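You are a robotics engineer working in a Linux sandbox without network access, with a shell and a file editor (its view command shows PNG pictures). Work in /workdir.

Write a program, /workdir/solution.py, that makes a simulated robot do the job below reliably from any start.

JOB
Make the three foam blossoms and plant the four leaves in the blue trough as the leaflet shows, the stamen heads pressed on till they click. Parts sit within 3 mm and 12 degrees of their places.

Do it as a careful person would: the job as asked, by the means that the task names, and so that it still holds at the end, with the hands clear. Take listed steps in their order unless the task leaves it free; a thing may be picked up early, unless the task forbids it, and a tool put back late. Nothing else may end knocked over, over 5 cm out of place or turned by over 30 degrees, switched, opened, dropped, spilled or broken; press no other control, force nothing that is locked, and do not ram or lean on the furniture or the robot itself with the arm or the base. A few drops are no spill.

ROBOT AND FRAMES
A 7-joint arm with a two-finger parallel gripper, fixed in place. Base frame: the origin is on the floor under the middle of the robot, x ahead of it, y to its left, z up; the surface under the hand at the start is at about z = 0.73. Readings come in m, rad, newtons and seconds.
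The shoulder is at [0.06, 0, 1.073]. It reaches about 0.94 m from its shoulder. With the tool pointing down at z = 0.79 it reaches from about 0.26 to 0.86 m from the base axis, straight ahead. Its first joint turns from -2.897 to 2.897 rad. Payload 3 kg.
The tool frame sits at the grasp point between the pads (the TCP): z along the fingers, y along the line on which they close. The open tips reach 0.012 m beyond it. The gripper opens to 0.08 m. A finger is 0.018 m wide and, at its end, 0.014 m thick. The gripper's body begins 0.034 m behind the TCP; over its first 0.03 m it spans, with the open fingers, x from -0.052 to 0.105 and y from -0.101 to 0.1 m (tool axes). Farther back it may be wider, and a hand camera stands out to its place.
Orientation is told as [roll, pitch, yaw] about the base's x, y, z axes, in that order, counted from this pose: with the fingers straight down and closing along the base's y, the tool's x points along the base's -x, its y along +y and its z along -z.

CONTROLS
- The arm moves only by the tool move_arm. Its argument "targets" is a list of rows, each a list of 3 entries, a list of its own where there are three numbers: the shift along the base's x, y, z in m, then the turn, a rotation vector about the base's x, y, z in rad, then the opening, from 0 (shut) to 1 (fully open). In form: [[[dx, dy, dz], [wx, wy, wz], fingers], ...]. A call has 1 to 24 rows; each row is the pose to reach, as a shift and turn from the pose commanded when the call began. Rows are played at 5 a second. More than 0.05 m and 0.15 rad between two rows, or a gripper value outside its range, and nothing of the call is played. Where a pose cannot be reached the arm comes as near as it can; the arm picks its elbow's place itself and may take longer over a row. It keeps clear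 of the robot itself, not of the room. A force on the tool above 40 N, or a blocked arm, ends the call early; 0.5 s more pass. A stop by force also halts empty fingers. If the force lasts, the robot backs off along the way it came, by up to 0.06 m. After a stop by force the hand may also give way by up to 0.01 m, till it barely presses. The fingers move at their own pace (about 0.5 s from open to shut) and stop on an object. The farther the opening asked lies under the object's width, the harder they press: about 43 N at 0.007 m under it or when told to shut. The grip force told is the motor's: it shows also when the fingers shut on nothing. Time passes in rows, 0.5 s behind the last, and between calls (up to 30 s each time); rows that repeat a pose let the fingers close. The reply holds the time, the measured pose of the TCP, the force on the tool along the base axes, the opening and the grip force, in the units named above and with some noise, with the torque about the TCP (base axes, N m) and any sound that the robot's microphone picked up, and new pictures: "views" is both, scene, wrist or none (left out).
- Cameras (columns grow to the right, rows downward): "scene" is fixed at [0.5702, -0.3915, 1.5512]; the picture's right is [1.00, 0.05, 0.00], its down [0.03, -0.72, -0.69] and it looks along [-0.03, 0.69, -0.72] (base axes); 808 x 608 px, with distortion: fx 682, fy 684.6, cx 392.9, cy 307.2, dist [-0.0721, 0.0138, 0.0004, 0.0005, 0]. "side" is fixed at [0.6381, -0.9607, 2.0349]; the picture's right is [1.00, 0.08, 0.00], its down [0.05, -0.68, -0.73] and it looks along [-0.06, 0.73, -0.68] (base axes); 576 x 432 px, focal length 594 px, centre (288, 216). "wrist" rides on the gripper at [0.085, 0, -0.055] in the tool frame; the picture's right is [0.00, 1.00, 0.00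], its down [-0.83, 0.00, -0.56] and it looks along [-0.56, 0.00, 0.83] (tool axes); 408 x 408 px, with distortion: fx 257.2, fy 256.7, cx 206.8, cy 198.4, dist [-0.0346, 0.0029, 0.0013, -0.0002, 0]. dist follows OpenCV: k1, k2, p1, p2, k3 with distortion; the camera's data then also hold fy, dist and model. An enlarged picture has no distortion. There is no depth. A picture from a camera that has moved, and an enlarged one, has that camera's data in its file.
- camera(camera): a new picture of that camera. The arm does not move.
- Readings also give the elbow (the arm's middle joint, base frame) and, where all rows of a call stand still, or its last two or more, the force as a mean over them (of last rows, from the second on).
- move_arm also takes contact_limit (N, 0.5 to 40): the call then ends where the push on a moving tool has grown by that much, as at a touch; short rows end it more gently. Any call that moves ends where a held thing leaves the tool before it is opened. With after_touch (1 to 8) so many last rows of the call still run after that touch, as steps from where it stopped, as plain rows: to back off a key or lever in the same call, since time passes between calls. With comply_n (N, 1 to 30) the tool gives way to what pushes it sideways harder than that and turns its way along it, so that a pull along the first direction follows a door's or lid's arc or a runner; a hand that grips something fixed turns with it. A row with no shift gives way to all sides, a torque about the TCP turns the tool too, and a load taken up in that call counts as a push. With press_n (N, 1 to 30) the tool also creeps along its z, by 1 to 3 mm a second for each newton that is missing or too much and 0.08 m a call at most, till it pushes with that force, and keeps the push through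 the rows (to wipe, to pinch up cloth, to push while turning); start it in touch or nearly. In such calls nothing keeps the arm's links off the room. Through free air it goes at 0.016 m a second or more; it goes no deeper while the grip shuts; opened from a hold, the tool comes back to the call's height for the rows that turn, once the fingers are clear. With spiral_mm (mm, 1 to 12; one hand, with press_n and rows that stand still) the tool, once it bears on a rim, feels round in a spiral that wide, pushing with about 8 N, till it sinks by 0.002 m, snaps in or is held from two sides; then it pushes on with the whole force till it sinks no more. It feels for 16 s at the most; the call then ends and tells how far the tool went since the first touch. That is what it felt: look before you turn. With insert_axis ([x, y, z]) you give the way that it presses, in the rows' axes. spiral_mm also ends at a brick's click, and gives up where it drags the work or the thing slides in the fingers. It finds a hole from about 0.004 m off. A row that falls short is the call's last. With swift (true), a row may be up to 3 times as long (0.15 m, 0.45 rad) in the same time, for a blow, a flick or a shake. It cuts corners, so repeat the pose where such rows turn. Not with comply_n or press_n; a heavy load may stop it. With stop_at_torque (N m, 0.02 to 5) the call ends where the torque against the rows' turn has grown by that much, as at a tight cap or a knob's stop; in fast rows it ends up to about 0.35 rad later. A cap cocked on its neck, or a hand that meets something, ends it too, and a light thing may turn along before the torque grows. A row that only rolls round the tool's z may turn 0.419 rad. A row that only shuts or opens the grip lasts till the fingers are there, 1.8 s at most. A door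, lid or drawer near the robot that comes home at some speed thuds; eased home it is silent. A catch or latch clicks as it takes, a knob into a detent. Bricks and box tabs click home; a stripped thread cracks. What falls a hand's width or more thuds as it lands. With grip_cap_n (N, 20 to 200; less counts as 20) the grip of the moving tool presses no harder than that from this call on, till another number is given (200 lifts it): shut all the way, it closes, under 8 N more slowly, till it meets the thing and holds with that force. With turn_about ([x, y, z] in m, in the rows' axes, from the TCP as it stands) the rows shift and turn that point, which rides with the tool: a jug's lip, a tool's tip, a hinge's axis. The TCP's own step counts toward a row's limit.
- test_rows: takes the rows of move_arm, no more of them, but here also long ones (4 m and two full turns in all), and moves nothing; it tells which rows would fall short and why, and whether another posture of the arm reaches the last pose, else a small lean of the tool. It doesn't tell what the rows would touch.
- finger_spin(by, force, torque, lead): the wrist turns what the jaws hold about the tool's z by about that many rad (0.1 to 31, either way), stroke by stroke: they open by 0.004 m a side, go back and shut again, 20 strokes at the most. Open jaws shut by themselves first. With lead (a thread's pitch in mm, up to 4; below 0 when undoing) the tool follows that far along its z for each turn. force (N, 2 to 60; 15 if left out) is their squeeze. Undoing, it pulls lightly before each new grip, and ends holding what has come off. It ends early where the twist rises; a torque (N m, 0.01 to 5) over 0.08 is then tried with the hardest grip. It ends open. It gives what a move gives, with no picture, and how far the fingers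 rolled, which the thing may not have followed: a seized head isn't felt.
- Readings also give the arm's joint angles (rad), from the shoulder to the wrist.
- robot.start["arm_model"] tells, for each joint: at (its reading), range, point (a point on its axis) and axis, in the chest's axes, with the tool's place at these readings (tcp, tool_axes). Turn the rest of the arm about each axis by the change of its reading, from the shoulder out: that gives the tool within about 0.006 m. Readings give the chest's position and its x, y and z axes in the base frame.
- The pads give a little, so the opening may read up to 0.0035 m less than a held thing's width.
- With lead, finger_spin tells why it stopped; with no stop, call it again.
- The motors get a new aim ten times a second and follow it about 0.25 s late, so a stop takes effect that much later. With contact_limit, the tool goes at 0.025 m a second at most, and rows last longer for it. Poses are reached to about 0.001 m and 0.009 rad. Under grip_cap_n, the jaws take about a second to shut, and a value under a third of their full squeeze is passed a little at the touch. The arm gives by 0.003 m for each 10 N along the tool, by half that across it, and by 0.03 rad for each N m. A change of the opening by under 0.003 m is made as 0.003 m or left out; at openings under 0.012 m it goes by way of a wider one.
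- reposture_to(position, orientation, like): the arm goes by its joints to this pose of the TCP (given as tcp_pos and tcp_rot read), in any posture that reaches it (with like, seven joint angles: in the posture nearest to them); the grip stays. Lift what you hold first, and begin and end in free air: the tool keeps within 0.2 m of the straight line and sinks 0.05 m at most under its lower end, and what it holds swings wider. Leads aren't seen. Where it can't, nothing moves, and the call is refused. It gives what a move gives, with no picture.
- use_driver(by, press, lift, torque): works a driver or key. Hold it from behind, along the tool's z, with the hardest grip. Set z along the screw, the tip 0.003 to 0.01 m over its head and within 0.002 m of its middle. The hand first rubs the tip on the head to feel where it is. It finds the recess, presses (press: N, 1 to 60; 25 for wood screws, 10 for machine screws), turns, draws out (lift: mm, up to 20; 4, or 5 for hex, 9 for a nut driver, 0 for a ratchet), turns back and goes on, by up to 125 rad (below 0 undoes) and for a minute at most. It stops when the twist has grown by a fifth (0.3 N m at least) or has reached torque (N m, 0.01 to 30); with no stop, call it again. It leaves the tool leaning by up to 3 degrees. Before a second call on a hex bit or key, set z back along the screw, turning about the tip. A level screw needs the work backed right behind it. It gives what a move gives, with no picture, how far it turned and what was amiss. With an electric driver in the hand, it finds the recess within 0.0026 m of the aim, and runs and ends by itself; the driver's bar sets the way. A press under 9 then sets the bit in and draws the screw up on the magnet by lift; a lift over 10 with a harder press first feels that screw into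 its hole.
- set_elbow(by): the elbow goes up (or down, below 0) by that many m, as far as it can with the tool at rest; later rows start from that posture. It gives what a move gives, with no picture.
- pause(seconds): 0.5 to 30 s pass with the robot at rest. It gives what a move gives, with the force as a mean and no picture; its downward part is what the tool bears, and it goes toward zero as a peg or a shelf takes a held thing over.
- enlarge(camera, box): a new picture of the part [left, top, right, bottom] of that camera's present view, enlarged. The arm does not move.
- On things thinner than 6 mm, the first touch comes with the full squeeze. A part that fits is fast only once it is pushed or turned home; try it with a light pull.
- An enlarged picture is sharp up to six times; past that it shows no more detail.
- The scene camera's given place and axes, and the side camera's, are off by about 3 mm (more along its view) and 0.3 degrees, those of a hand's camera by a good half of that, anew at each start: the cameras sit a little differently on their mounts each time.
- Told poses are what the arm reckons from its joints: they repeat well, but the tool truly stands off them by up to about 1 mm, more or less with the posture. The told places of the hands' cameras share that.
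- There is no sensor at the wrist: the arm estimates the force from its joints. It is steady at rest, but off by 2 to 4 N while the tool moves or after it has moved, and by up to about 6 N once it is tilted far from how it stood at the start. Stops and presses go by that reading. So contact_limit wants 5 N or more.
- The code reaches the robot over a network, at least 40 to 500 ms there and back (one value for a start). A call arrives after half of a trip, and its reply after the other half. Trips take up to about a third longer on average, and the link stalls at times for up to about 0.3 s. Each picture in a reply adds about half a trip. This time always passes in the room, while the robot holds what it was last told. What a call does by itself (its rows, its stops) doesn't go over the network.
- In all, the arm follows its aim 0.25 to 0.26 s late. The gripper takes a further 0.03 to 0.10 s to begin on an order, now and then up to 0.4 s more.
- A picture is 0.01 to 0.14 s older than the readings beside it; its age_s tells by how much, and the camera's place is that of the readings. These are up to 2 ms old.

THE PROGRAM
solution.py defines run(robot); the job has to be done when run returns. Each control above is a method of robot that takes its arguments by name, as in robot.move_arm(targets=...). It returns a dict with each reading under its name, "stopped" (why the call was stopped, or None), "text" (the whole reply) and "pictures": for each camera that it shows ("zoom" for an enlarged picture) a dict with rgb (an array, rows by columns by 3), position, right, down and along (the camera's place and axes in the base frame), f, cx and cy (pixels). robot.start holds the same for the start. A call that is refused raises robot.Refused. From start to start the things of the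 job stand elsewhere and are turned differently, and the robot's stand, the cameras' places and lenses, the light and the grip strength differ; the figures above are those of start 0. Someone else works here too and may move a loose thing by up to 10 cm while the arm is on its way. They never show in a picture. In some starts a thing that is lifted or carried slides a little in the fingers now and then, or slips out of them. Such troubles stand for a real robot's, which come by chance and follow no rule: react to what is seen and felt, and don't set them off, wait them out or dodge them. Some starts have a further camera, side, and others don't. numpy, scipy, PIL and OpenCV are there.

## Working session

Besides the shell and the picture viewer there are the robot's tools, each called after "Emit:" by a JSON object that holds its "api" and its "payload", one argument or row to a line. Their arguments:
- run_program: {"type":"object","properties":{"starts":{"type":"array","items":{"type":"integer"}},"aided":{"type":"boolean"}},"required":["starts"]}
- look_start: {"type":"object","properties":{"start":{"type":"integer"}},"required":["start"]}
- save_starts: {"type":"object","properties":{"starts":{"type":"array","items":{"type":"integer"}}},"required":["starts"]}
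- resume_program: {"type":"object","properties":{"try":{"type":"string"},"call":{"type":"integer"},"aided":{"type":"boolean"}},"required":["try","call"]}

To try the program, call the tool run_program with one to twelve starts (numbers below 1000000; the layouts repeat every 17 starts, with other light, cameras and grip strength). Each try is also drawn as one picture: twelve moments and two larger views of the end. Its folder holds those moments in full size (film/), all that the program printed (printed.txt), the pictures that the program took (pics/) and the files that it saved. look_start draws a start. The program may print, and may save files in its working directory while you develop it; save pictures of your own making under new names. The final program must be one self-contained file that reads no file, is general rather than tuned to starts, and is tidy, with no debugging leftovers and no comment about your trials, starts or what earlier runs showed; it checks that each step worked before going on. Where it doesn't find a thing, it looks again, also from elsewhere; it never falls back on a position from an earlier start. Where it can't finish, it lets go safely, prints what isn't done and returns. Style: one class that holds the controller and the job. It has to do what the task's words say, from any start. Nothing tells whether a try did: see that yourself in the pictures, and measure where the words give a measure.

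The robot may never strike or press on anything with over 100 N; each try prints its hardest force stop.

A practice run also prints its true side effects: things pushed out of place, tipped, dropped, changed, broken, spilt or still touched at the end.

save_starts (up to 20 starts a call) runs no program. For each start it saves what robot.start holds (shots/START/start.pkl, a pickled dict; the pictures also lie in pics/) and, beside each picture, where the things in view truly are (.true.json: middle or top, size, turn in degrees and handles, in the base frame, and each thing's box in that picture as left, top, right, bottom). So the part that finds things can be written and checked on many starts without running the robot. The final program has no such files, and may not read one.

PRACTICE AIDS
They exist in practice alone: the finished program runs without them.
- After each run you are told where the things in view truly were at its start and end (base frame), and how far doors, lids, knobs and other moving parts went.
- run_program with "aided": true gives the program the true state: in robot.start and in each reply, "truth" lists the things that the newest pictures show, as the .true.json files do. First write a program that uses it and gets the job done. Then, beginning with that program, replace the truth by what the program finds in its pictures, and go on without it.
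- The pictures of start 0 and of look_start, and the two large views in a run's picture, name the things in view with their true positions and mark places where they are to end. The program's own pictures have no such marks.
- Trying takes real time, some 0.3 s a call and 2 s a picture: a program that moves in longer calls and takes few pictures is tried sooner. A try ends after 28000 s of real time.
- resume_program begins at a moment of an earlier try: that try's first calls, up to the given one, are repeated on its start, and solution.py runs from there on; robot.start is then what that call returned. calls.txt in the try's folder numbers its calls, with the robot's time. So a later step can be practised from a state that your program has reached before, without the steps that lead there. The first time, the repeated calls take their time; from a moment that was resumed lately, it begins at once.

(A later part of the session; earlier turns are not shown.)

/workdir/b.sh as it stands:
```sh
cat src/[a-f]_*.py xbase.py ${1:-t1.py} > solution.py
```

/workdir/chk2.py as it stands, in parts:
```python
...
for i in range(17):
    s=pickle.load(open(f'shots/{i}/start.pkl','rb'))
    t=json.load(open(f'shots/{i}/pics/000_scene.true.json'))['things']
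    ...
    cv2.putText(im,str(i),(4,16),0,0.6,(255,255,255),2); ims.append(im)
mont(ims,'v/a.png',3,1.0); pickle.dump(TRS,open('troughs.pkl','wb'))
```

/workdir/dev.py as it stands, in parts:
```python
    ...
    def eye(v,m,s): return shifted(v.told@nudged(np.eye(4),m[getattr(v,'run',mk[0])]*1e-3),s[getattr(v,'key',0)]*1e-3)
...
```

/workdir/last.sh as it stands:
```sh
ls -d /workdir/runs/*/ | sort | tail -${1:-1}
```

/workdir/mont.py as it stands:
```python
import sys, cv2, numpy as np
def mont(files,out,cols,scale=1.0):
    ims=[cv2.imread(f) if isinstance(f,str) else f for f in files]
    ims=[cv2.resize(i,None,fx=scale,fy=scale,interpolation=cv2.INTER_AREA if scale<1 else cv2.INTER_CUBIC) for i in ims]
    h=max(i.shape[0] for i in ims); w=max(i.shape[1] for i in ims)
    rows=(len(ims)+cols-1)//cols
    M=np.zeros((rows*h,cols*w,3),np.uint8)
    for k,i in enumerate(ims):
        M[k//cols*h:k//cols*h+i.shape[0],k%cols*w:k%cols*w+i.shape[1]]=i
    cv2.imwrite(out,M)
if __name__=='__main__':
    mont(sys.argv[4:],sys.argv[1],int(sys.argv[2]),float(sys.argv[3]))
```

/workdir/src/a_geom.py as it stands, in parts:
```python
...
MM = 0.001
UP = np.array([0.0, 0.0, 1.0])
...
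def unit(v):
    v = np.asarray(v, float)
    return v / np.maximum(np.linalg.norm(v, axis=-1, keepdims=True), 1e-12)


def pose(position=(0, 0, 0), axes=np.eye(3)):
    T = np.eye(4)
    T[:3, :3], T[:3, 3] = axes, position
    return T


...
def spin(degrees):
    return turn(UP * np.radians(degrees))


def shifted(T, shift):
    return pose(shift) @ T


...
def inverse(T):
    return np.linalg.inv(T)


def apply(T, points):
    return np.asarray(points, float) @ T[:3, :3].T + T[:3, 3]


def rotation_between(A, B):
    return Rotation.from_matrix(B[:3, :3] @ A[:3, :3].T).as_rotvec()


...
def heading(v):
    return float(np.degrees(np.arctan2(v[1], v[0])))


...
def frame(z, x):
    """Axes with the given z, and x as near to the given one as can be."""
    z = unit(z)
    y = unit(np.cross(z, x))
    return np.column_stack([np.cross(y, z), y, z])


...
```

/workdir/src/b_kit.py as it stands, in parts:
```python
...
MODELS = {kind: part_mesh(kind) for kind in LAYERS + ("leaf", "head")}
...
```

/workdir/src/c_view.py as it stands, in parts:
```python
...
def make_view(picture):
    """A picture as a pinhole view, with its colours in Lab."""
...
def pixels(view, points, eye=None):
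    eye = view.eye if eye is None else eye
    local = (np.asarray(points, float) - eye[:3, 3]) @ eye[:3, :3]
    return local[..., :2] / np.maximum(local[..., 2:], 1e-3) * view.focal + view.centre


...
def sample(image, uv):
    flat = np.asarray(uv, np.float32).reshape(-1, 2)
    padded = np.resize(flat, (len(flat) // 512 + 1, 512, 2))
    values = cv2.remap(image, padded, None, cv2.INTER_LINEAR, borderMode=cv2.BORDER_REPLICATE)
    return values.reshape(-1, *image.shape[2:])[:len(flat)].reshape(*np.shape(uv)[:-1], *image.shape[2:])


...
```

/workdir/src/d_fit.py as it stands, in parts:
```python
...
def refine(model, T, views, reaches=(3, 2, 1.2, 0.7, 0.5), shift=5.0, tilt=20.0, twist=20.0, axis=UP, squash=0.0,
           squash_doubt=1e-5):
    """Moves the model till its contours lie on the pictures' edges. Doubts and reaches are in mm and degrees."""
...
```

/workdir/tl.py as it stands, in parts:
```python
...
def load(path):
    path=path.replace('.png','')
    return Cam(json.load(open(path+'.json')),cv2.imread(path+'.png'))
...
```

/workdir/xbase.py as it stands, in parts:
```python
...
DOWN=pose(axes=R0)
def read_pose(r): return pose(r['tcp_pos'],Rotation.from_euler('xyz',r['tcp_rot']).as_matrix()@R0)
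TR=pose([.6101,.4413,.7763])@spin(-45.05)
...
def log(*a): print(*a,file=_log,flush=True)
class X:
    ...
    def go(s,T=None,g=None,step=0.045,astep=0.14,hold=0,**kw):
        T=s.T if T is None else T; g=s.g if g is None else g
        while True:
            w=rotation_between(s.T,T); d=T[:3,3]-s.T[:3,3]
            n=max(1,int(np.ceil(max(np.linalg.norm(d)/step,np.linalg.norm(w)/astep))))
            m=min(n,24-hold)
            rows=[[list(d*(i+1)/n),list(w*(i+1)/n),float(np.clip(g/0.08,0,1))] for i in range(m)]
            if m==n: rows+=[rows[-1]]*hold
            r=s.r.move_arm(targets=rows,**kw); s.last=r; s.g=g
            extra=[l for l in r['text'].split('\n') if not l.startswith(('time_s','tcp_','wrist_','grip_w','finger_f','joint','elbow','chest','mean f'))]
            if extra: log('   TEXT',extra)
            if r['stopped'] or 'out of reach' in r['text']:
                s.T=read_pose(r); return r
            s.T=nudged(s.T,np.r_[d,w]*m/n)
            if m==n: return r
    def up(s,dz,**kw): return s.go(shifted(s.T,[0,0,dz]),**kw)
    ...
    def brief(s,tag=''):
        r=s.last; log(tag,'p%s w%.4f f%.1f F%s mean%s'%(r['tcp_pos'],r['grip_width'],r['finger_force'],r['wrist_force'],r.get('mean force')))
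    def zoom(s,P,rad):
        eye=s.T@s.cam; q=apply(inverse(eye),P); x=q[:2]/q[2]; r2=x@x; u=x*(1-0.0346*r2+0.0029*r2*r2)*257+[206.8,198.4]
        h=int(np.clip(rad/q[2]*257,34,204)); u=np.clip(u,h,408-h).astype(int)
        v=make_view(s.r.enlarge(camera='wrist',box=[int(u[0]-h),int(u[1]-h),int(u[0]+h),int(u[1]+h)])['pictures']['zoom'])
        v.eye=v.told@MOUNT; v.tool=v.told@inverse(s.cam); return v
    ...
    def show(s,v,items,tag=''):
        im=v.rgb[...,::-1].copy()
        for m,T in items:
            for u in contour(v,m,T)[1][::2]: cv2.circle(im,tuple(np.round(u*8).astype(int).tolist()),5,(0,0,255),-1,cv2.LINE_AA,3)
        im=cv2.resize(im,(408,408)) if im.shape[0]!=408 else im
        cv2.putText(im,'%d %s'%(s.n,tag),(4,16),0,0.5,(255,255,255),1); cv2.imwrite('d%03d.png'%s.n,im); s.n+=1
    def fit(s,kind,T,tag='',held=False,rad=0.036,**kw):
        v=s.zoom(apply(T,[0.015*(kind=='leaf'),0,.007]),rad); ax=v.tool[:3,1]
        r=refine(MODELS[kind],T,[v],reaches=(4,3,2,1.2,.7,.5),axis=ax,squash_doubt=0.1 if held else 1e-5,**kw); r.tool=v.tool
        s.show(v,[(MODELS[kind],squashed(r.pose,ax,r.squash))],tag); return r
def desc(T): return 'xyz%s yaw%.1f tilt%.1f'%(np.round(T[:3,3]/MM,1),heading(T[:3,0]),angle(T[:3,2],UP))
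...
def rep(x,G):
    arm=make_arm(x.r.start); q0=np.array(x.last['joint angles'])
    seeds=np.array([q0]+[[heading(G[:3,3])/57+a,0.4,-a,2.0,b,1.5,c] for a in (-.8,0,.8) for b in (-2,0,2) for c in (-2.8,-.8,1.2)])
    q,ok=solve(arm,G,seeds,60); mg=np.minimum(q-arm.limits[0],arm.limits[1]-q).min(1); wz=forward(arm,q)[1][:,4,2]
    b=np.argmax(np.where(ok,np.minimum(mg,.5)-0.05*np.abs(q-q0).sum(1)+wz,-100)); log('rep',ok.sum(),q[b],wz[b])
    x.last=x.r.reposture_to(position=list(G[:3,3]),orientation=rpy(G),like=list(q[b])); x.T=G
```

```bash
cd /workdir; d=$(sh last.sh); cat $d/log.txt | cut -c1-300; python3 mont.py v/a.png 5 0.9 $d/d*.png
```

```text
rep 25 [ 0.0877  0.7127 -0.071   1.4631  0.0563  0.968   0.0021] 1.1083563265673129
rep 17 [ 0.1164  0.7147 -0.1077  1.4622  0.0855  0.9694  1.2082] 1.108356314883109
leaf xyz[762.5  20.7 735.9] yaw45.0 tilt90.0 0.7754078882107073
rep 17 [ 0.0051  0.9809 -0.088   1.1058  0.3537  1.3928 -2.5337] 1.0638063989582491
at p[0.7652, 0.0181, 0.7452] w0.0195 f0.0 F[-1.1, -1.3, 0.3] meanNone
xyz[762.1  20.5 736.1] yaw45.0 tilt89.9 0.7025915105859097
shut p[0.7651, 0.018, 0.7458] w0.0063 f22.6 F[-1.3, -1.2, 1.3] mean[-1.22, -1.28, 0.65]
held 0.2846365815584881 [-1.3 -8.3 -3.7] [ 22.6167 -13.6871  19.8462]
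rep 14 [ 0.219   0.6946 -0.0002  1.7302  1.6727  1.3529  0.2747] 1.0276628992739363
held 0.2808389934011973 [-4.4 -0.3  3.2] [-3.3432  2.0146  2.7905]
   TEXT ["stopped in row 1: the force on the tool changed by as much as was asked; the commanded pose now lies on the row's line, as far along as the tool got"]
in p[0.6827, 0.3234, 0.7985] w0.0063 f22.7 F[-1.8, -0.8, -0.6] meanNone
height 0.012032883351862367
rep 21 [ 0.6403  0.5505 -0.1811  1.6235  0.1138  0.9781  0.4218] 1.1532550668628678
rep 24 [ 0.6393  0.5504 -0.18    1.6237  0.1131  0.978  -0.7997] 1.1532550503492685
leaf xyz[676.6 331.8 779.7] yaw-149.2 tilt10.4 0.07805942580680075
rel xyz[ 0.3 -0.5  3.4] yaw-9.3 tilt10.4
rep 25 [ 0.5646  0.6069 -0.1213  1.6338  0.3089  0.8394 -0.277 ] 1.1137330400930279
top p[0.6815, 0.3317, 0.7949] w0.0302 f0.1 F[-0.8, -1.5, 1.0] meanNone
shut p[0.6814, 0.3317, 0.7951] w0.0000 f21.9 F[-0.7, -1.6, 1.0] mean[-0.74, -1.55, 1.05]
pulled p[0.6811, 0.3319, 0.82] w0.0000 f21.5 F[-0.8, -0.9, -0.8] meanNone
held 0.19490451108746565 [ 3.1 -2.2  3.5] [ 6.7108  4.4862 -3.9716]
rep 25 [ 0.5984  0.543  -0.0215  1.6344  0.185   0.9503 -0.5035] 1.1498215469002446
in p[0.6244, 0.3944, 0.7927] w0.0000 f21.4 F[-1.5, -1.2, 1.3] meanNone
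height -0.0030000000000000027
rep 21 [ 0.7614  0.4978 -0.1904  1.7099  0.1118  0.9446  0.528 ] 1.15325506619616
rep 25 [ 0.7739  0.499  -0.2049  1.7099  0.1204  0.9452 -0.6991] 1.1532550531040129
leaf xyz[623.7 388.3 772.4] yaw-123.7 tilt2.1 0.06559738698111478
rel xyz[-1.6  2.6 -3.9] yaw-3.7 tilt2.1
rep 21 [ 0.4237  1.0342 -0.2491  0.9073  0.2274  1.2226 -0.1335] 1.1102826479305328
rep 18 [ 0.4438  1.0399 -0.2895  0.905   0.2646  1.2271  1.0757] 1.1102826409292006
head xyz[805.4 226.7 741.8] yaw-124.8 tilt82.4 0.6690317572548709
```

View /workdir/v/a.png

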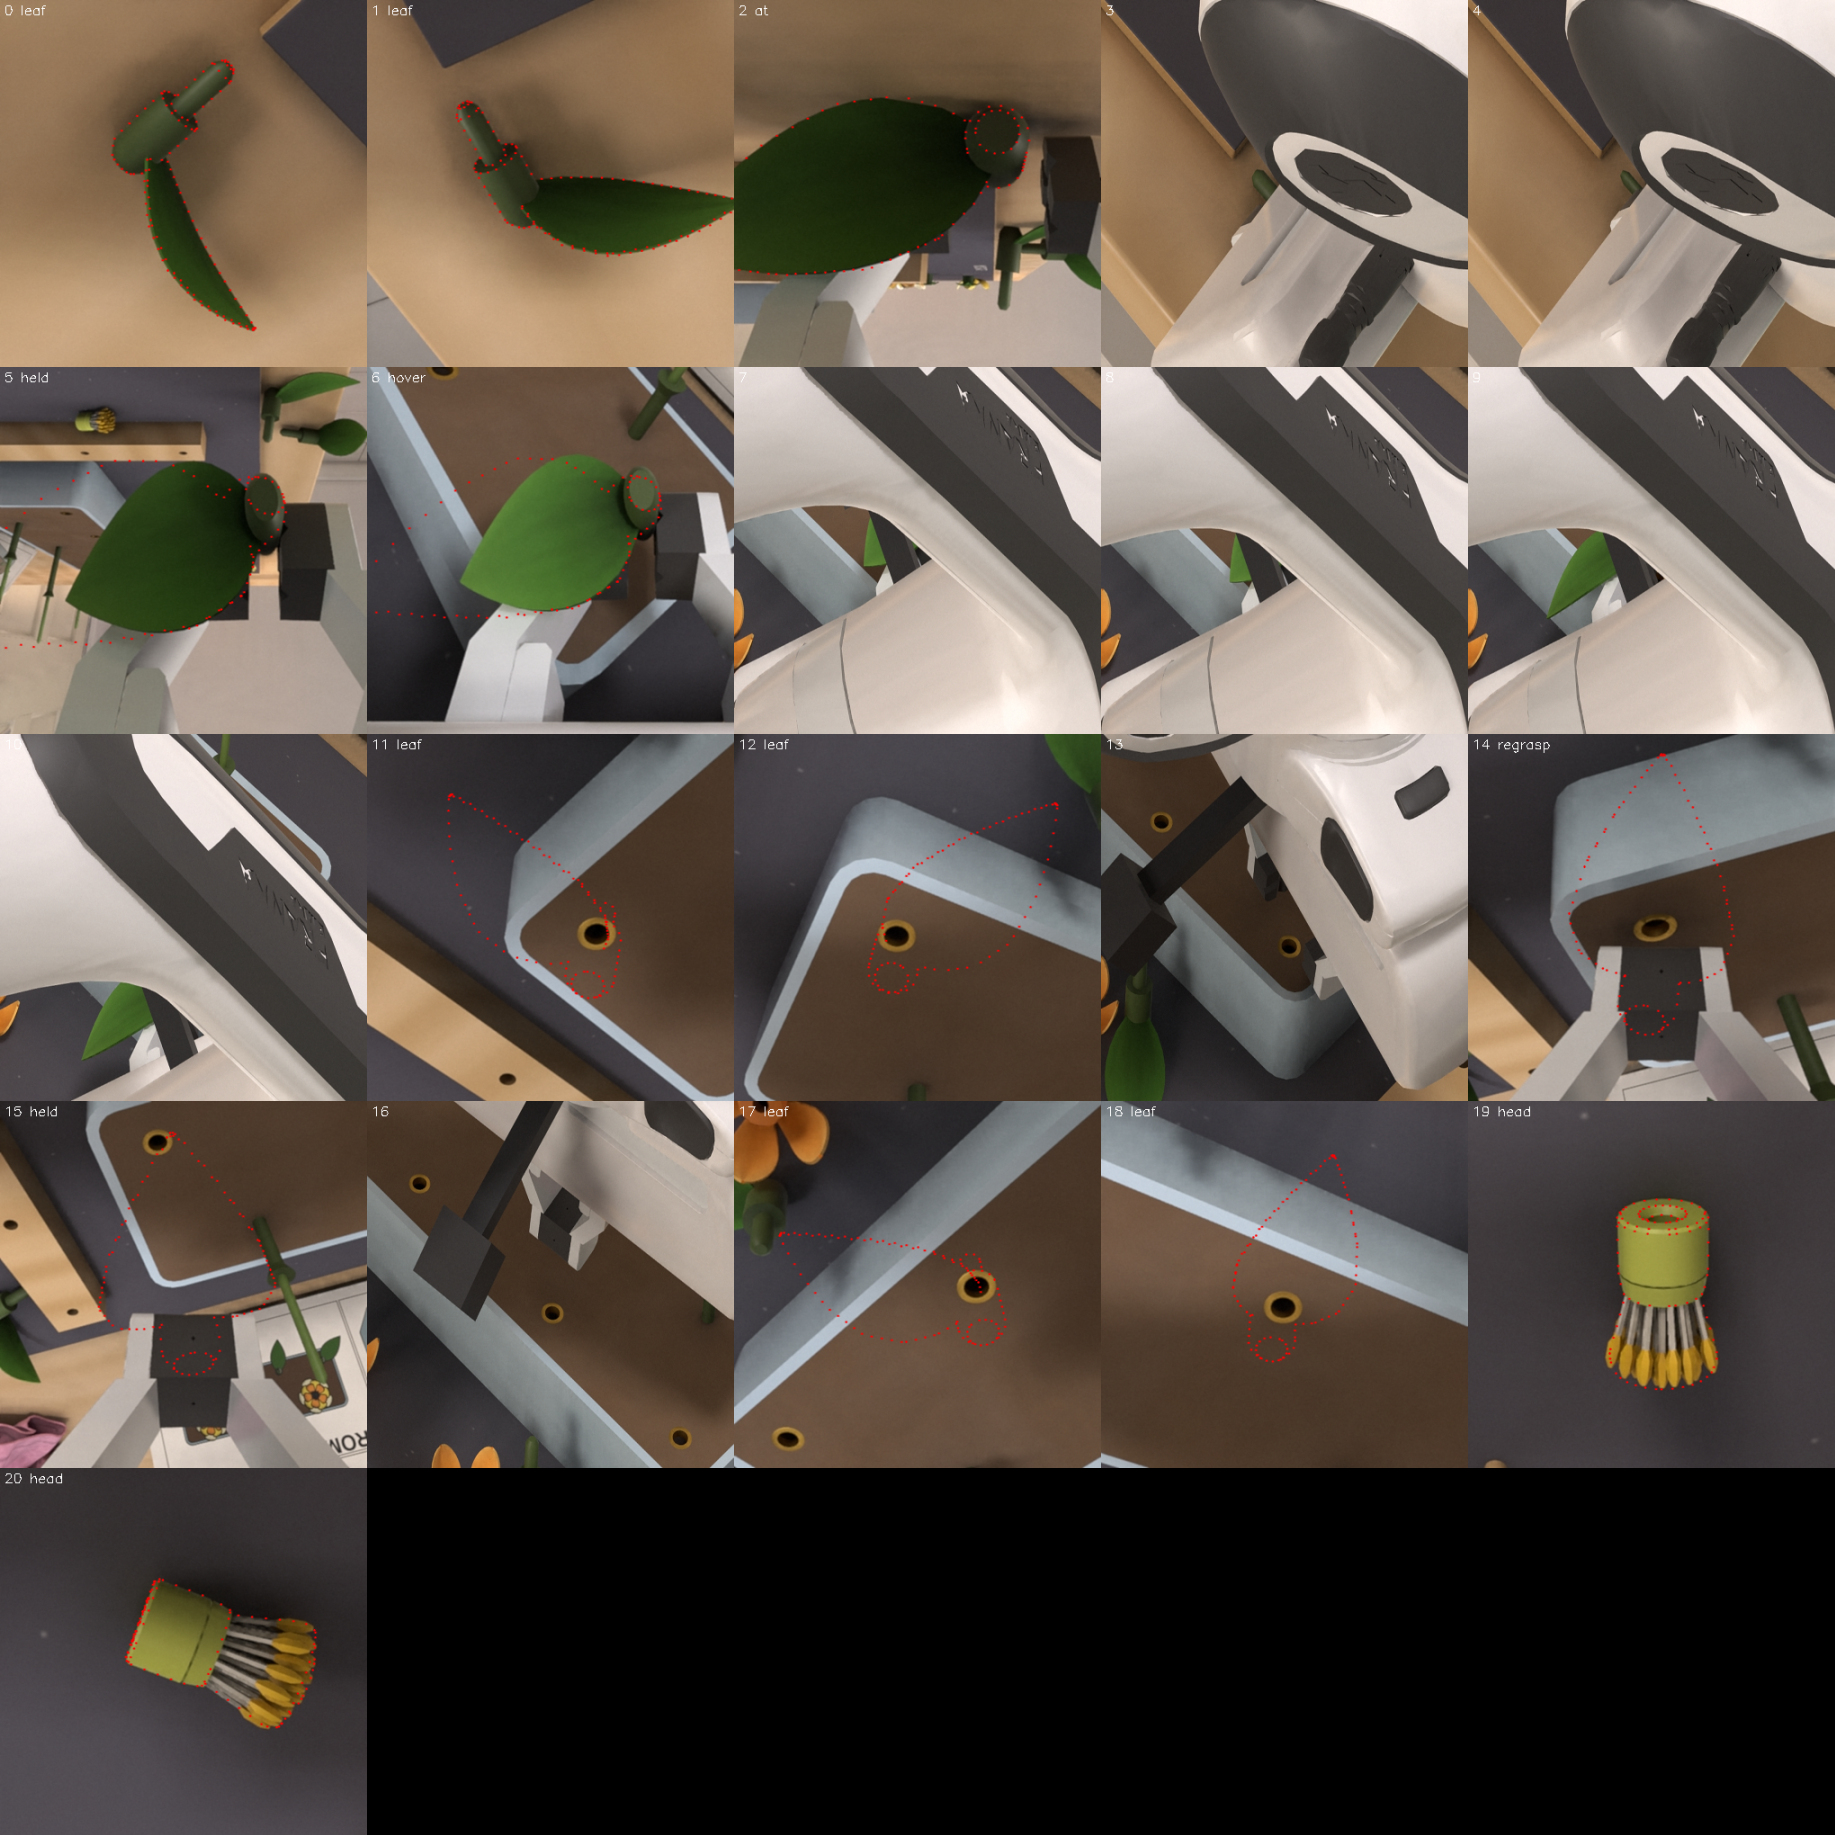

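```bash
cd /workdir; cat > t1.py <<'E'
def look2(x,kind,T,yaws):
    vs=[]
    for yaw in yaws:
        P=apply(T,[0.015*(kind=='leaf'),0,.01]); G=pose(P+[0,0,0.08])@spin(yaw)@DOWN
        rep(x,shifted(G,[0,0,0.08])); x.go(G,hold=1); vs.append(x.zoom(P,0.045 if kind=='leaf' else 0.025))
    r=refine(MODELS[kind],T,vs,reaches=(6,4,3,2,1.2,.7,.5))
    for v in vs: x.show(v,[(MODELS[kind],r.pose)],kind)
    log(kind,desc(r.pose),r.fit); return r.pose
def held(x,kind,H,tag,sq,rad=.05):
    r=x.fit(kind,x.T@H,tag,held=True,rad=rad,squash=sq); H2=inverse(r.tool)@r.pose; log(tag,r.fit,'sq',r.squash,np.round((H2[:3,3]-H[:3,3])/MM,1),np.degrees(rotation_between(H,H2))); return H2
def run(robot):
    x=X(robot)
    L=pose([0.7624, 0.0206, 0.7361],Rotation.from_rotvec([1.6062, 0.3462, 0.8915]).as_matrix())
    L=look2(x,'leaf',L,(0,-70))
    zl=L[:3,2]; al=np.radians(24); z=-np.cos(al)*UP-np.sin(al)*zl; xx=np.cos(al)*zl-np.sin(al)*UP
    A=L[:3,3]+zl*7.0*MM-5*MM*UP; G=pose(A-8.75*MM*xx-12*MM*z,frame(z,xx))
    x.up(0.05); x.go(g=0.02); rep(x,shifted(G,[0,0,0.1])); x.go(G@pose([0,0,-0.04])); x.go(G@pose([0,0,-0.015])); x.go(G,contact_limit=8,hold=1); x.brief('at')
    x.go(g=0.0098,hold=6); x.brief('shut'); 
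    H=inverse(G)@L; H=held(x,'leaf',H,'shut',.15)
    x.up(0.12); H=held(x,'leaf',H,'lifted',.15)
    D=TR@pose([.125,-.03,0]); G=D@inverse(H); D=D@spin(heading(TR[:3,0])+135-heading(G[:3,2])); G=D@inverse(H)
    rep(x,shifted(G,[0,0,0.16])); x.go(shifted(G,[0,0,0.024]),hold=1)
    H=held(x,'leaf',H,'hover',.15); G=D@inverse(H)
    x.go(shifted(G,[0,0,0.02]),hold=1)
    x.go(shifted(G,[0,0,0.005]),contact_limit=6,hold=1); x.brief('in'); log('height',(x.T@H)[2,3]-D[2,3]); held(x,'leaf',H,'in',.15)
    x.go(g=0.018,hold=5); held(x,'leaf',H,'open',0);x.go(x.T@pose([0,0,-0.04])); x.show(x.zoom(D[:3,3],.05),[]); x.up(0.12)
    L=look2(x,'leaf',D,(0,70)); log('rel',desc(inverse(D)@L))
    G=L@pose([-5.7*MM,0,15*MM])@DOWN
    if G[:3,0]@G[:3,3]>0: G=G@spin(180)
    x.go(g=0.03); x.up(.05); rep(x,shifted(G,[0,0,0.12])); x.go(shifted(G,[0,0,0.025])); x.go(G,contact_limit=8,hold=1); x.brief('top')
    x.go(g=0.0098,hold=6); x.brief('shut'); H=inverse(G)@L; H=held(x,'leaf',H,'regrasp',.15)
    x.up(0.025,step=0.005); x.brief('pulled'); x.up(0.04); H=held(x,'leaf',H,'lifted',.15)
    D=TR@pose([.045,-.03,0])@spin(-75); G=D@inverse(H); x.up(.08); rep(x,shifted(G,[0,0,.15])); x.go(shifted(G,[0,0,.02]),hold=1); held(x,'leaf',H,'hover',.15)
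    x.go(shifted(G,[0,0,-.003]),contact_limit=15,hold=1); x.brief('in'); log('height',(x.T@H)[2,3]-D[2,3]); x.go(g=0.03,hold=4); x.up(.08)
    L=look2(x,'leaf',D,(0,70)); log('rel',desc(inverse(D)@L))
    T=pose([0.8053, 0.2267, 0.7421],Rotation.from_rotvec([-1.8742, -0.2757, -2.095]).as_matrix())
    x.go(g=0.08);x.up(.05); T=look2(x,'head',T,(20,-50))
    zl=T[:3,2]; u=unit(UP-zl*zl[2]); al=np.radians(30); z=-np.cos(al)*u-np.sin(al)*zl; xx=np.cos(al)*zl-np.sin(al)*u
    A=T[:3,3]+zl*23*MM-7.5*MM*u; G=pose(A-8.75*MM*xx-12*MM*z,frame(z,-xx))
    x.up(0.05); x.go(g=0.026); rep(x,shifted(G,[0,0,0.1])); x.go(G@pose([0,0,-0.04])); x.go(G@pose([0,0,-0.015])); x.go(G,contact_limit=8,hold=1); x.brief('at')
    H=inverse(G)@T; held(x,'head',H,'at',0,.025)
    for g in (.013,.009,0.005,0): x.go(g=g,hold=6); x.brief('shut'); H=held(x,'head',H,'shut',0,.025)
    x.up(.1); H=held(x,'head',H,'lifted',0,.025)
E
sh b.sh
```

```text
(no output)
```

Emit:
{"api": "run_program", "payload": {
  "starts": [0]
}}

```text
start 0: the program crashed; ended at 102 s after 67 calls; force stops 0; side effects: none; picture: runs/015_start0/film.png
truly, at the start (base frame, m): calyx middle [0.358, 0.471, 0.742], turned -120.0 degrees; large petal layer middle [0.419, 0.75, 0.742], turned -120.0 degrees; medium petal layer middle [0.287, 0.539, 0.743], turned 120.0 degrees; small petal layer middle [0.478, 0.445, 0.744], turned -141.0 degrees; calyx middle [0.43, 0.472, 0.742], turned 124.0 degrees; large petal layer middle [0.295, 0.694, 0.742], turned 26.0 degrees; medium petal layer middle [0.392, 0.619, 0.743], turned -11.0 degrees; small petal layer middle [0.52, 0.397, 0.744], turned 140.0 degrees; calyx middle [0.583, 0.597, 0.742], turned 15.0 degrees; large petal layer middle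 [0.332, 0.806, 0.736], turned -136.0 degrees; medium petal layer middle [0.459, 0.667, 0.743], turned -138.0 degrees; small petal layer middle [0.585, 0.33, 0.744], turned 55.0 degrees; leaf pick middle [0.596, 0.127, 0.744], turned -65.0 degrees; leaf pick middle [0.783, 0.033, 0.745], turned 45.0 degrees; leaf pick middle [0.636, 0.105, 0.749], turned -119.0 degrees; leaf pick middle [0.838, 0.341, 0.751], turned 64.0 degrees
truly, at the end (base frame, m): calyx middle [0.358, 0.471, 0.742], turned -120.0 degrees; large petal layer middle [0.419, 0.75, 0.742], turned -120.0 degrees; medium petal layer middle [0.287, 0.539, 0.743], turned 120.0 degrees; small petal layer middle [0.478, 0.445, 0.744], turned -141.0 degrees; calyx middle [0.43, 0.472, 0.742], turned 124.0 degrees; large petal layer middle [0.295, 0.694, 0.742], turned 26.0 degrees; medium petal layer middle [0.392, 0.619, 0.743], turned -11.0 degrees; small petal layer middle [0.52, 0.397, 0.744], turned 140.0 degrees; calyx middle [0.583, 0.597, 0.742], turned 15.0 degrees; large petal layer middle [0.332, 0.806, 0.736], turned -136.0 degrees; medium petal layer middle [0.459, 0.667, 0.743], turned -138.0 degrees; small petal layer middle [0.585, 0.33, 0.744], turned 55.0 degrees; leaf pick middle [0.596, 0.127, 0.744], turned -65.0 degrees; leaf pick middle [0.65, 0.306, 0.779], turned -139.0 degrees; leaf pick middle [0.636, 0.105, 0.749], turned -119.0 degrees; leaf pick middle [0.838, 0.341, 0.751], turned 64.0 degrees
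Traceback (most recent call last):
  File "solution.py", line 513, in run
    x.up(0.05); x.go(g=0.026); rep(x,shifted(G,[0,0,0.1])); x.go(G@pose([0,0,-0.04])); x.go(G@pose([0,0,-0.015])); x.go(G,contact_limit=8,hold=1); x.brief('at')
                               ~~~^^^^^^^^^^^^^^^^^^^^^^^^
  File "solution.py", line 473, in rep
    x.last=x.r.reposture_to(position=list(G[:3,3]),orientation=rpy(G),like=list(q[b])); x.T=G
           ~~~~~~~~~~~~~~~~^^^^^^^^^^^^^^^^^^^^^^^^^^^^^^^^^^^^^^^^^^^^^^^^^^^^^^^^^^^
Refused: it found no way there; nothing moved
```

```bash
cd /workdir; d=$(sh last.sh); cat $d/log.txt | cut -c1-300; python3 mont.py v/a.png 6 0.7 $d/d*.png
```

```text
rep 25 [ 0.0877  0.7127 -0.071   1.4631  0.0563  0.968   0.0021] 1.1083563265673129
rep 17 [ 0.1164  0.7147 -0.1077  1.4622  0.0855  0.9694  1.2082] 1.108356314883109
leaf xyz[762.5  20.6 735.9] yaw44.9 tilt90.0 0.7765754936434172
rep 17 [ 0.005   0.9809 -0.088   1.1057  0.3537  1.3931 -2.5337] 1.0638249091701486
at p[0.765, 0.0183, 0.7456] w0.0195 f0.1 F[0.5, -1.4, -0.2] meanNone
shut p[0.765, 0.0182, 0.7457] w0.0099 f2.2 F[0.2, -1.5, -0.1] mean[0.25, -1.42, -0.03]
shut 0.8112034622588483 sq 0.14440368476319562 [ 0.7  0.2 -0.5] [ 0.9712  0.3321 -0.4608]
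   TEXT ['stopped in row 1: the held thing left the tool; the commanded pose is now the measured one']
lifted 0.8464512516557741 sq 0.1468690160127361 [ 0.   0.  -0.1] [-0.2064 -0.1328 -0.2687]
rep 12 [0.121  0.5914 0.1885 1.7822 1.3683 1.01   0.8876] 1.0751414531762749
hover 0.8578488425114281 sq 0.1688429282903611 [ 1.   0.1 -2.1] [-0.4243 -3.0649 -0.8108]
   TEXT ["stopped in row 2: the force on the tool changed by as much as was asked; the commanded pose now lies on the row's line, as far along as the tool got"]
in p[0.6771, 0.3236, 0.7887] w0.0099 f2.4 F[-1.7, -1.3, -1.2] meanNone
height 0.011652090446566121
in 0.8198656754978618 sq 0.18395906717878768 [ 1.1 -0.1 -1.4] [-2.3315 -3.932   0.8076]
open 0.8625707427960265 sq 0.012317409750803579 [-4.1  0.3  2.9] [ 7.5801 -7.5538 -6.4544]
rep 21 [ 0.3232  0.552   0.2054  1.6243 -0.1293  0.9788  0.5713] 1.1532550658238947
rep 24 [ 0.3347  0.5506  0.1915  1.6246 -0.1204  0.9781 -0.6558] 1.1532550542356999
leaf xyz[676.1 332.2 775.9] yaw-155.0 tilt3.6 0.11864010883419618
rel xyz[ 0.8 -0.9 -0.4] yaw3.7 tilt3.6
rep 25 [ 0.3102  0.6362  0.2102  1.5966 -0.1088  0.8752  0.1074] 1.1133353864195534
top p[0.6809, 0.3337, 0.791] w0.0298 f0.1 F[-1.1, -0.1, -0.5] meanNone
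shut p[0.6808, 0.3337, 0.791] w0.0097 f0.1 F[-1.1, -0.2, -0.5] mean[-1.15, -0.11, -0.57]
regrasp 0.28035429476570367 sq 0.15976162791433776 [-2.  -2.7 -2.4] [12.4257 -3.2377 -2.1697]
pulled p[0.6807, 0.3336, 0.816] w0.0097 f0.0 F[-0.2, -0.9, 1.3] meanNone
lifted 0.1979882414642303 sq 0.17696856268750602 [1.  0.7 1.7] [-0.0237  3.9965 -1.9805]
rep 25 [ 0.3227  0.6222  0.2973  1.5336  0.0297  1.0894 -0.4072] 1.1502236902865408
hover 0.1247237397963459 sq 0.1523185867434419 [-0.4 -1.8 -4. ] [ 3.0609 -0.6703 -1.479 ]
in p[0.6241, 0.3913, 0.7921] w0.0092 f0.0 F[-4.6, -2.3, 7.8] meanNone
height -0.0030000000000000027
rep 21 [ 0.3826  0.5031  0.2458  1.7092 -0.145   0.9473  0.6841] 1.1532550645861988
rep 25 [ 0.409   0.4999  0.215   1.7098 -0.1265  0.9457 -0.549 ] 1.1532550568684614
leaf xyz[622.4 387.4 773.8] yaw-120.0 tilt8.2 0.07997099287167067
rel xyz[-0.1  2.  -2.5] yaw0.0 tilt8.2
rep 21 [ 0.1934  1.0288  0.1988  0.9087 -0.1813  1.2185  0.0111] 1.1102826494671088
rep 18 [ 0.2023  1.0278  0.1815  0.9082 -0.1655  1.2177  1.2273] 1.1102826372110064
head xyz[805.3 226.8 742. ] yaw-123.6 tilt82.5 0.6824004441203314
rep 0 [ 0.2984  1.3996  0.0315  0.3046 -0.0516  1.8049 -0.0495] 1.0763240600571706
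```

View /workdir/v/a.png

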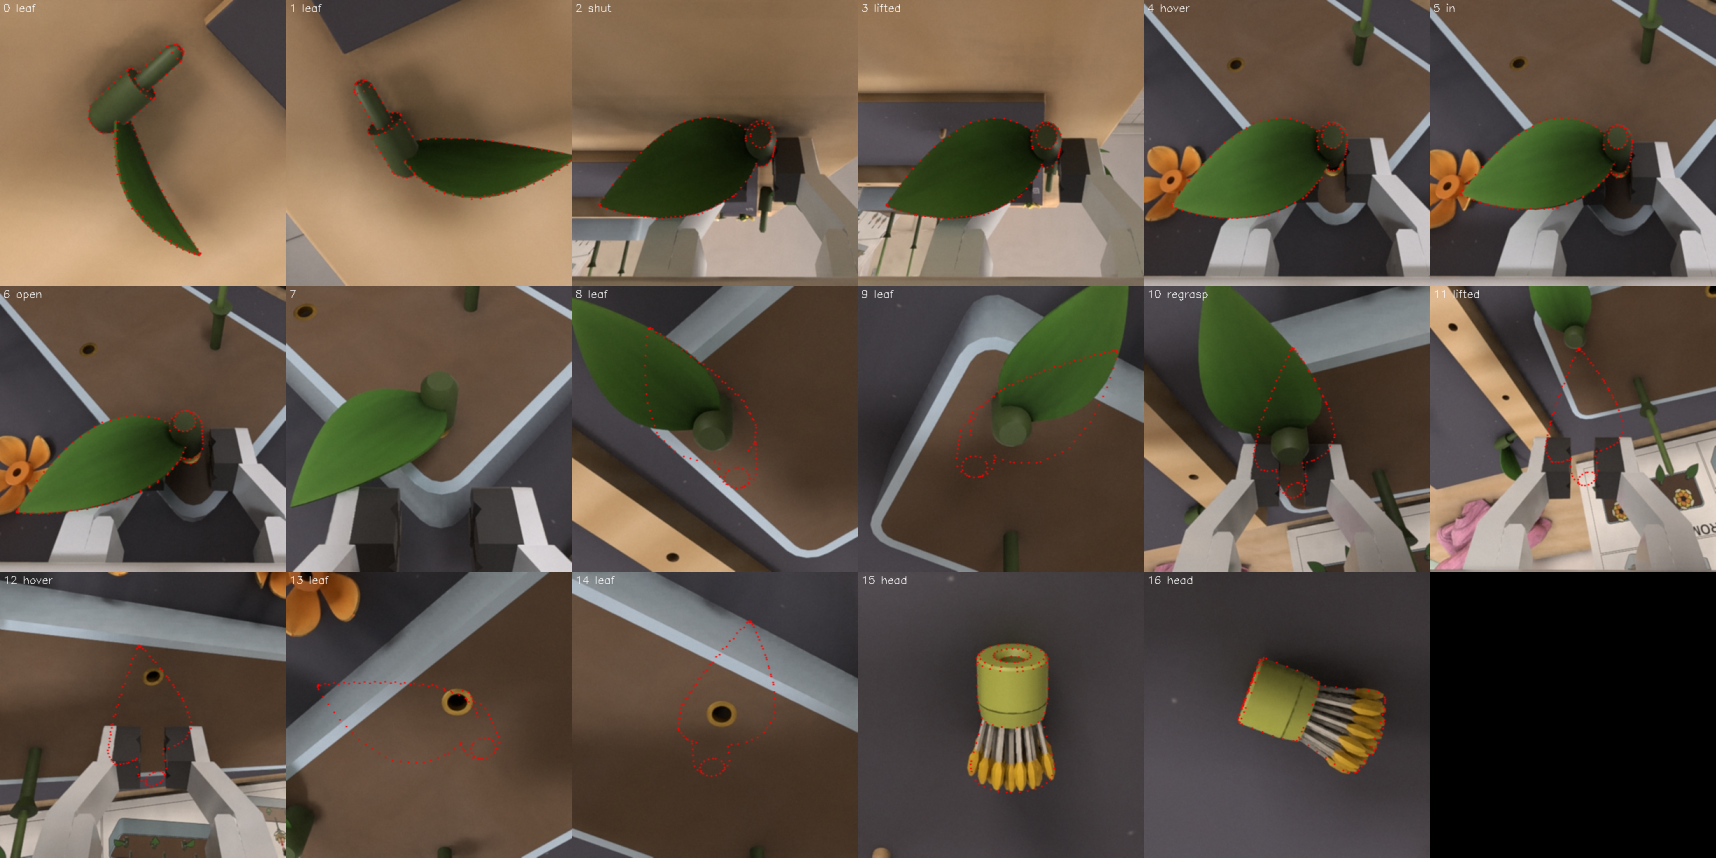

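```bash
cd /workdir
python3 - <<'E'
s=open('xbase.py').read()
s=s.replace("            if r['stopped'] or 'out of reach' in r['text']:","            if r['stopped'] and 'held thing' in r['text']:\n                s.T=read_pose(r); continue\n            if r['stopped'] or 'out of reach' in r['text']:")
open('xbase.py','w').write(s)
s=open('t1.py').read()
s=s[:s.index('def run')]+'''def run(robot):
    x=X(robot)
    L=pose([0.7624, 0.0206, 0.7361],Rotation.from_rotvec([1.6062, 0.3462, 0.8915]).as_matrix())
    L=look2(x,'leaf',L,(0,-70))
    zl=L[:3,2]; al=np.radians(13); z=-np.cos(al)*UP-np.sin(al)*zl; xx=np.cos(al)*zl-np.sin(al)*UP
    A=L[:3,3]+zl*10.5*MM-5*MM*UP; G=pose(A-8.75*MM*xx-12*MM*z,frame(z,xx))
    x.up(0.05); x.go(g=0.022); rep(x,shifted(G,[0,0,0.1])); x.go(G@pose([0,0,-0.04])); x.go(G@pose([0,0,-0.015])); x.go(G,contact_limit=8,hold=1); x.brief('at')
    x.go(g=0.0088,hold=6); x.brief('shut'); 
    H=inverse(G)@L; H=held(x,'leaf',H,'shut',.22)
    x.up(0.12); H=held(x,'leaf',H,'lifted',.22)
    D=TR@pose([.125,-.03,0]); G=D@inverse(H); D=D@spin(heading(TR[:3,0])+105-heading(G[:3,2])); G=D@inverse(H)
    rep(x,shifted(G,[0,0,0.16])); x.go(shifted(G,[0,0,0.024]),hold=1)
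    H=held(x,'leaf',H,'hover',.22); G=D@inverse(H)
    x.go(shifted(G,[0,0,0.02]),hold=1)
    x.go(shifted(G,[0,0,0.004]),contact_limit=6,hold=1); x.brief('in'); log('height',(x.T@H)[2,3]-D[2,3]); H=held(x,'leaf',H,'in',.22)
    x.up(0.001); x.go(g=0.016,hold=5); H=held(x,'leaf',H,'open',0); L=x.T@H; log(desc(inverse(D)@L)); x.go(x.T@pose([0,0,-0.04]),step=.01); L=x.fit('leaf',L,'back',rad=.05).pose; log(desc(inverse(D)@L)); x.up(0.12)
    L=look2(x,'leaf',L,(0,70)); log('rel',desc(inverse(D)@L))
    G=L@pose([-5.7*MM,0,15*MM])@DOWN
    if G[:3,0]@G[:3,3]>0: G=G@spin(180)
    x.go(g=0.03); x.up(.05); rep(x,shifted(G,[0,0,0.12])); x.go(shifted(G,[0,0,0.025])); x.go(G,contact_limit=8,hold=1); x.brief('top')
    x.go(g=0.009,hold=6); x.brief('shut'); H=inverse(G)@L; H=held(x,'leaf',H,'regrasp',.2)
    x.up(0.025,step=0.005); x.brief('pulled'); x.up(0.04); H=held(x,'leaf',H,'lifted',.2)
    D=TR@pose([.045,-.03,0])@spin(-75); G=D@inverse(H); x.up(.08); rep(x,shifted(G,[0,0,.15])); x.go(shifted(G,[0,0,.02]),hold=1); held(x,'leaf',H,'hover',.2)
    x.go(shifted(G,[0,0,-.002]),contact_limit=15,hold=1); x.brief('in'); log('height',(x.T@H)[2,3]-D[2,3]); x.go(g=0.03,hold=4); x.up(.08)
    L=look2(x,'leaf',D,(0,70)); log('rel',desc(inverse(D)@L))
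    T=pose([0.8053, 0.2267, 0.7421],Rotation.from_rotvec([-1.8742, -0.2757, -2.095]).as_matrix())
    x.go(g=0.08);x.up(.05); T=look2(x,'head',T,(20,-50))
    zl=T[:3,2]; P=apply(T,[0,0,0.012]); P[2]=0.736+0.0135; G=pose(P,frame(-UP,-zl))
    x.up(0.05); x.go(g=0.026); rep(x,shifted(G,[0,0,0.1])); x.go(G@pose([0,0,-0.015])); x.go(G,contact_limit=8,hold=1); x.brief('at')
    H=inverse(G)@T; held(x,'head',H,'at',0,.025)
    for g in (.0125,.009): x.go(g=g,hold=6); x.brief('shut'); H=held(x,'head',H,'shut',0,.025)
    x.up(.1); H=held(x,'head',H,'lifted',0,.025)
    G2=pose(apply(TR,[.29,-.16,0]),frame(-UP,G[:3,3]*[1,1,0])); G2[2,3]=G[2,3]+0.0005; rep(x,shifted(G2,[0,0,.1])); x.go(G2); x.go(g=.03,hold=4); x.up(.06); T=look2(x,'head',G2@H,(20,-50))
    zl=T[:3,2]; u=unit(UP-zl*zl[2]); al=np.radians(45); z=-np.cos(al)*u-np.sin(al)*zl; xx=np.cos(al)*zl-np.sin(al)*u
    A=T[:3,3]+zl*22*MM-7.0*MM*u; G=pose(A-8.75*MM*xx-12*MM*z,frame(z,-xx))
    x.up(0.05); x.go(g=0.026); rep(x,shifted(G,[0,0,0.1])); x.go(G@pose([0,0,-0.04])); x.go(G@pose([0,0,-0.015])); x.go(G,contact_limit=8,hold=1); x.brief('at')
    H=inverse(G)@T; held(x,'head',H,'at',0,.025)
    for g in (.013,.009,0.005): x.go(g=g,hold=6); x.brief('shut'); H=held(x,'head',H,'shut',0,.025)
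    x.up(.1); H=held(x,'head',H,'lifted',0,.025)
'''
open('t1.py','w').write(s)
E
sh b.sh
```

```text
(no output)
```

Emit:
{"api": "run_program", "payload": {
  "starts": [0]
}}

```text
start 0: the program crashed; ended at 30 s after 18 calls; force stops 0; side effects: blossom leaf is still touched; picture: runs/016_start0/film.png
truly, at the start (base frame, m): calyx middle [0.358, 0.471, 0.742], turned -120.0 degrees; large petal layer middle [0.419, 0.75, 0.742], turned -120.0 degrees; medium petal layer middle [0.287, 0.539, 0.743], turned 120.0 degrees; small petal layer middle [0.478, 0.445, 0.744], turned -141.0 degrees; calyx middle [0.43, 0.472, 0.742], turned 124.0 degrees; large petal layer middle [0.295, 0.694, 0.742], turned 26.0 degrees; medium petal layer middle [0.392, 0.619, 0.743], turned -11.0 degrees; small petal layer middle [0.52, 0.397, 0.744], turned 140.0 degrees; calyx middle [0.583, 0.597, 0.742], turned 15.0 degrees; large petal layer middle [0.332, 0.806, 0.736], turned -136.0 degrees; medium petal layer middle [0.459, 0.667, 0.743], turned -138.0 degrees; small petal layer middle [0.585, 0.33, 0.744], turned 55.0 degrees; leaf pick middle [0.596, 0.127, 0.744], turned -65.0 degrees; leaf pick middle [0.783, 0.033, 0.745], turned 45.0 degrees; leaf pick middle [0.636, 0.105, 0.749], turned -119.0 degrees; leaf pick middle [0.838, 0.341, 0.751], turned 64.0 degrees
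truly, at the end (base frame, m): calyx middle [0.358, 0.471, 0.742], turned -120.0 degrees; large petal layer middle [0.419, 0.75, 0.742], turned -120.0 degrees; medium petal layer middle [0.287, 0.539, 0.743], turned 120.0 degrees; small petal layer middle [0.478, 0.445, 0.744], turned -141.0 degrees; calyx middle [0.43, 0.472, 0.742], turned 124.0 degrees; large petal layer middle [0.295, 0.694, 0.742], turned 26.0 degrees; medium petal layer middle [0.392, 0.619, 0.743], turned -11.0 degrees; small petal layer middle [0.52, 0.397, 0.744], turned 140.0 degrees; calyx middle [0.583, 0.597, 0.742], turned 15.0 degrees; large petal layer middle [0.332, 0.806, 0.736], turned -136.0 degrees; medium petal layer middle [0.459, 0.667, 0.743], turned -138.0 degrees; small petal layer middle [0.585, 0.33, 0.744], turned 55.0 degrees; leaf pick middle [0.596, 0.127, 0.744], turned -65.0 degrees; leaf pick middle [0.783, 0.034, 0.863], turned 46.0 degrees; leaf pick middle [0.636, 0.105, 0.749], turned -119.0 degrees; leaf pick middle [0.838, 0.341, 0.751], turned 64.0 degrees
Traceback (most recent call last):
  File "solution.py", line 497, in run
    rep(x,shifted(G,[0,0,0.16])); x.go(shifted(G,[0,0,0.024]),hold=1)
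    ~~~^^^^^^^^^^^^^^^^^^^^^^^^^
  File "solution.py", line 475, in rep
    x.last=x.r.reposture_to(position=list(G[:3,3]),orientation=rpy(G),like=list(q[b])); x.T=G
           ~~~~~~~~~~~~~~~~^^^^^^^^^^^^^^^^^^^^^^^^^^^^^^^^^^^^^^^^^^^^^^^^^^^^^^^^^^^
Refused: it found no way there; nothing moved
```

```bash
cd /workdir; d=$(sh last.sh); grep -v '^rep' $d/log.txt | cut -c1-200; python3 mont.py v/a.png 7 0.65 $d/d*.png
```

```text
leaf xyz[762.5  20.7 735.9] yaw45.0 tilt90.0 0.7753907785892045
at p[0.7661, 0.0177, 0.745] w0.0216 f0.0 F[-1.7, -1.3, -0.2] meanNone
   TEXT ['stopped in row 4: the held thing left the tool; the commanded pose is now the measured one']
shut p[0.7661, 0.0176, 0.7451] w0.0095 f3.3 F[-1.5, -1.3, -0.1] mean[-1.64, -1.31, -0.12]
shut 0.8087119459329688 sq 0.1848605070302034 [0.6 0.1 0.8] [-2.8146  4.1963  1.2408]
lifted 0.8361812402232952 sq 0.18489629248129588 [ 0.1  0.  -0. ] [-0.1763 -0.061  -0.4116]
```

View /workdir/v/a.png

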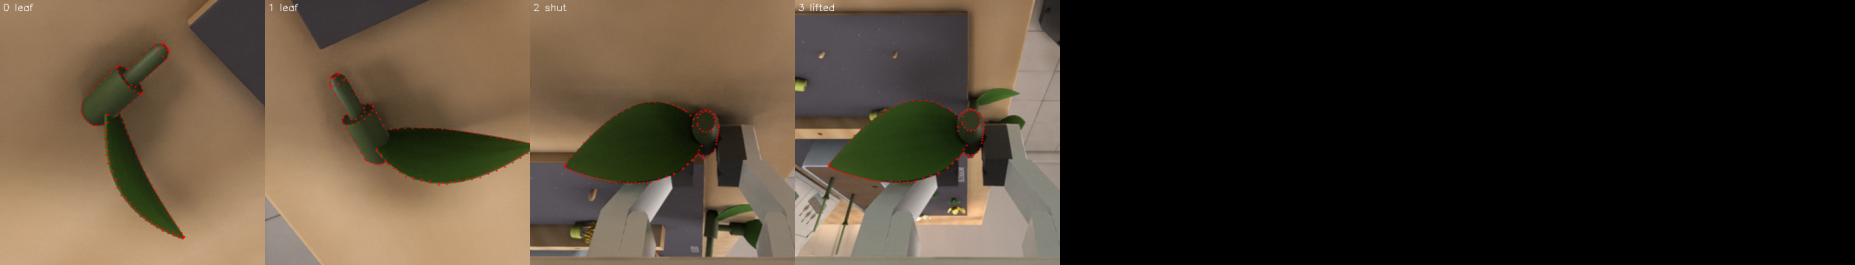

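```bash
cd /workdir; cat > chk3.py <<'E'
from dev import *
TRS=pickle.load(open('troughs.pkl','rb')); ims=[]
for i in (0,9,12,13):
    s=pickle.load(open(f'shots/{i}/start.pkl','rb')); v=make_view(s['pictures']['scene']); T=TRS[i]
    x,y=np.meshgrid(np.arange(.15,.65,.001),np.arange(.5,0,-.001)); P=apply(T,np.dstack([x,y,0*x-0.046]))
    im=np.ascontiguousarray(sample(v.rgb,pixels(v,P))[...,::-1])
    for k in range(0,500,50): cv2.line(im,(k,0),(k,500),(255,255,255),1); cv2.line(im,(0,k),(500,k),(255,255,255),1); cv2.putText(im,str(k+150),(k+2,495),0,.35,(0,0,0)); cv2.putText(im,str(500-k),(2,k-2),0,.35,(0,0,0))
    ims.append(im); print(apply(inverse(T),v.eye[:3,3]))
mont(ims,'v/a.png',4,0.9)
E
python3 chk3.py
```

```text
[ 0.558  -0.6204  0.7825]
[ 0.5441 -0.4271  0.9106]
[ 0.6501 -0.3216  0.8101]
[ 0.4122 -0.5922  0.8538]
```

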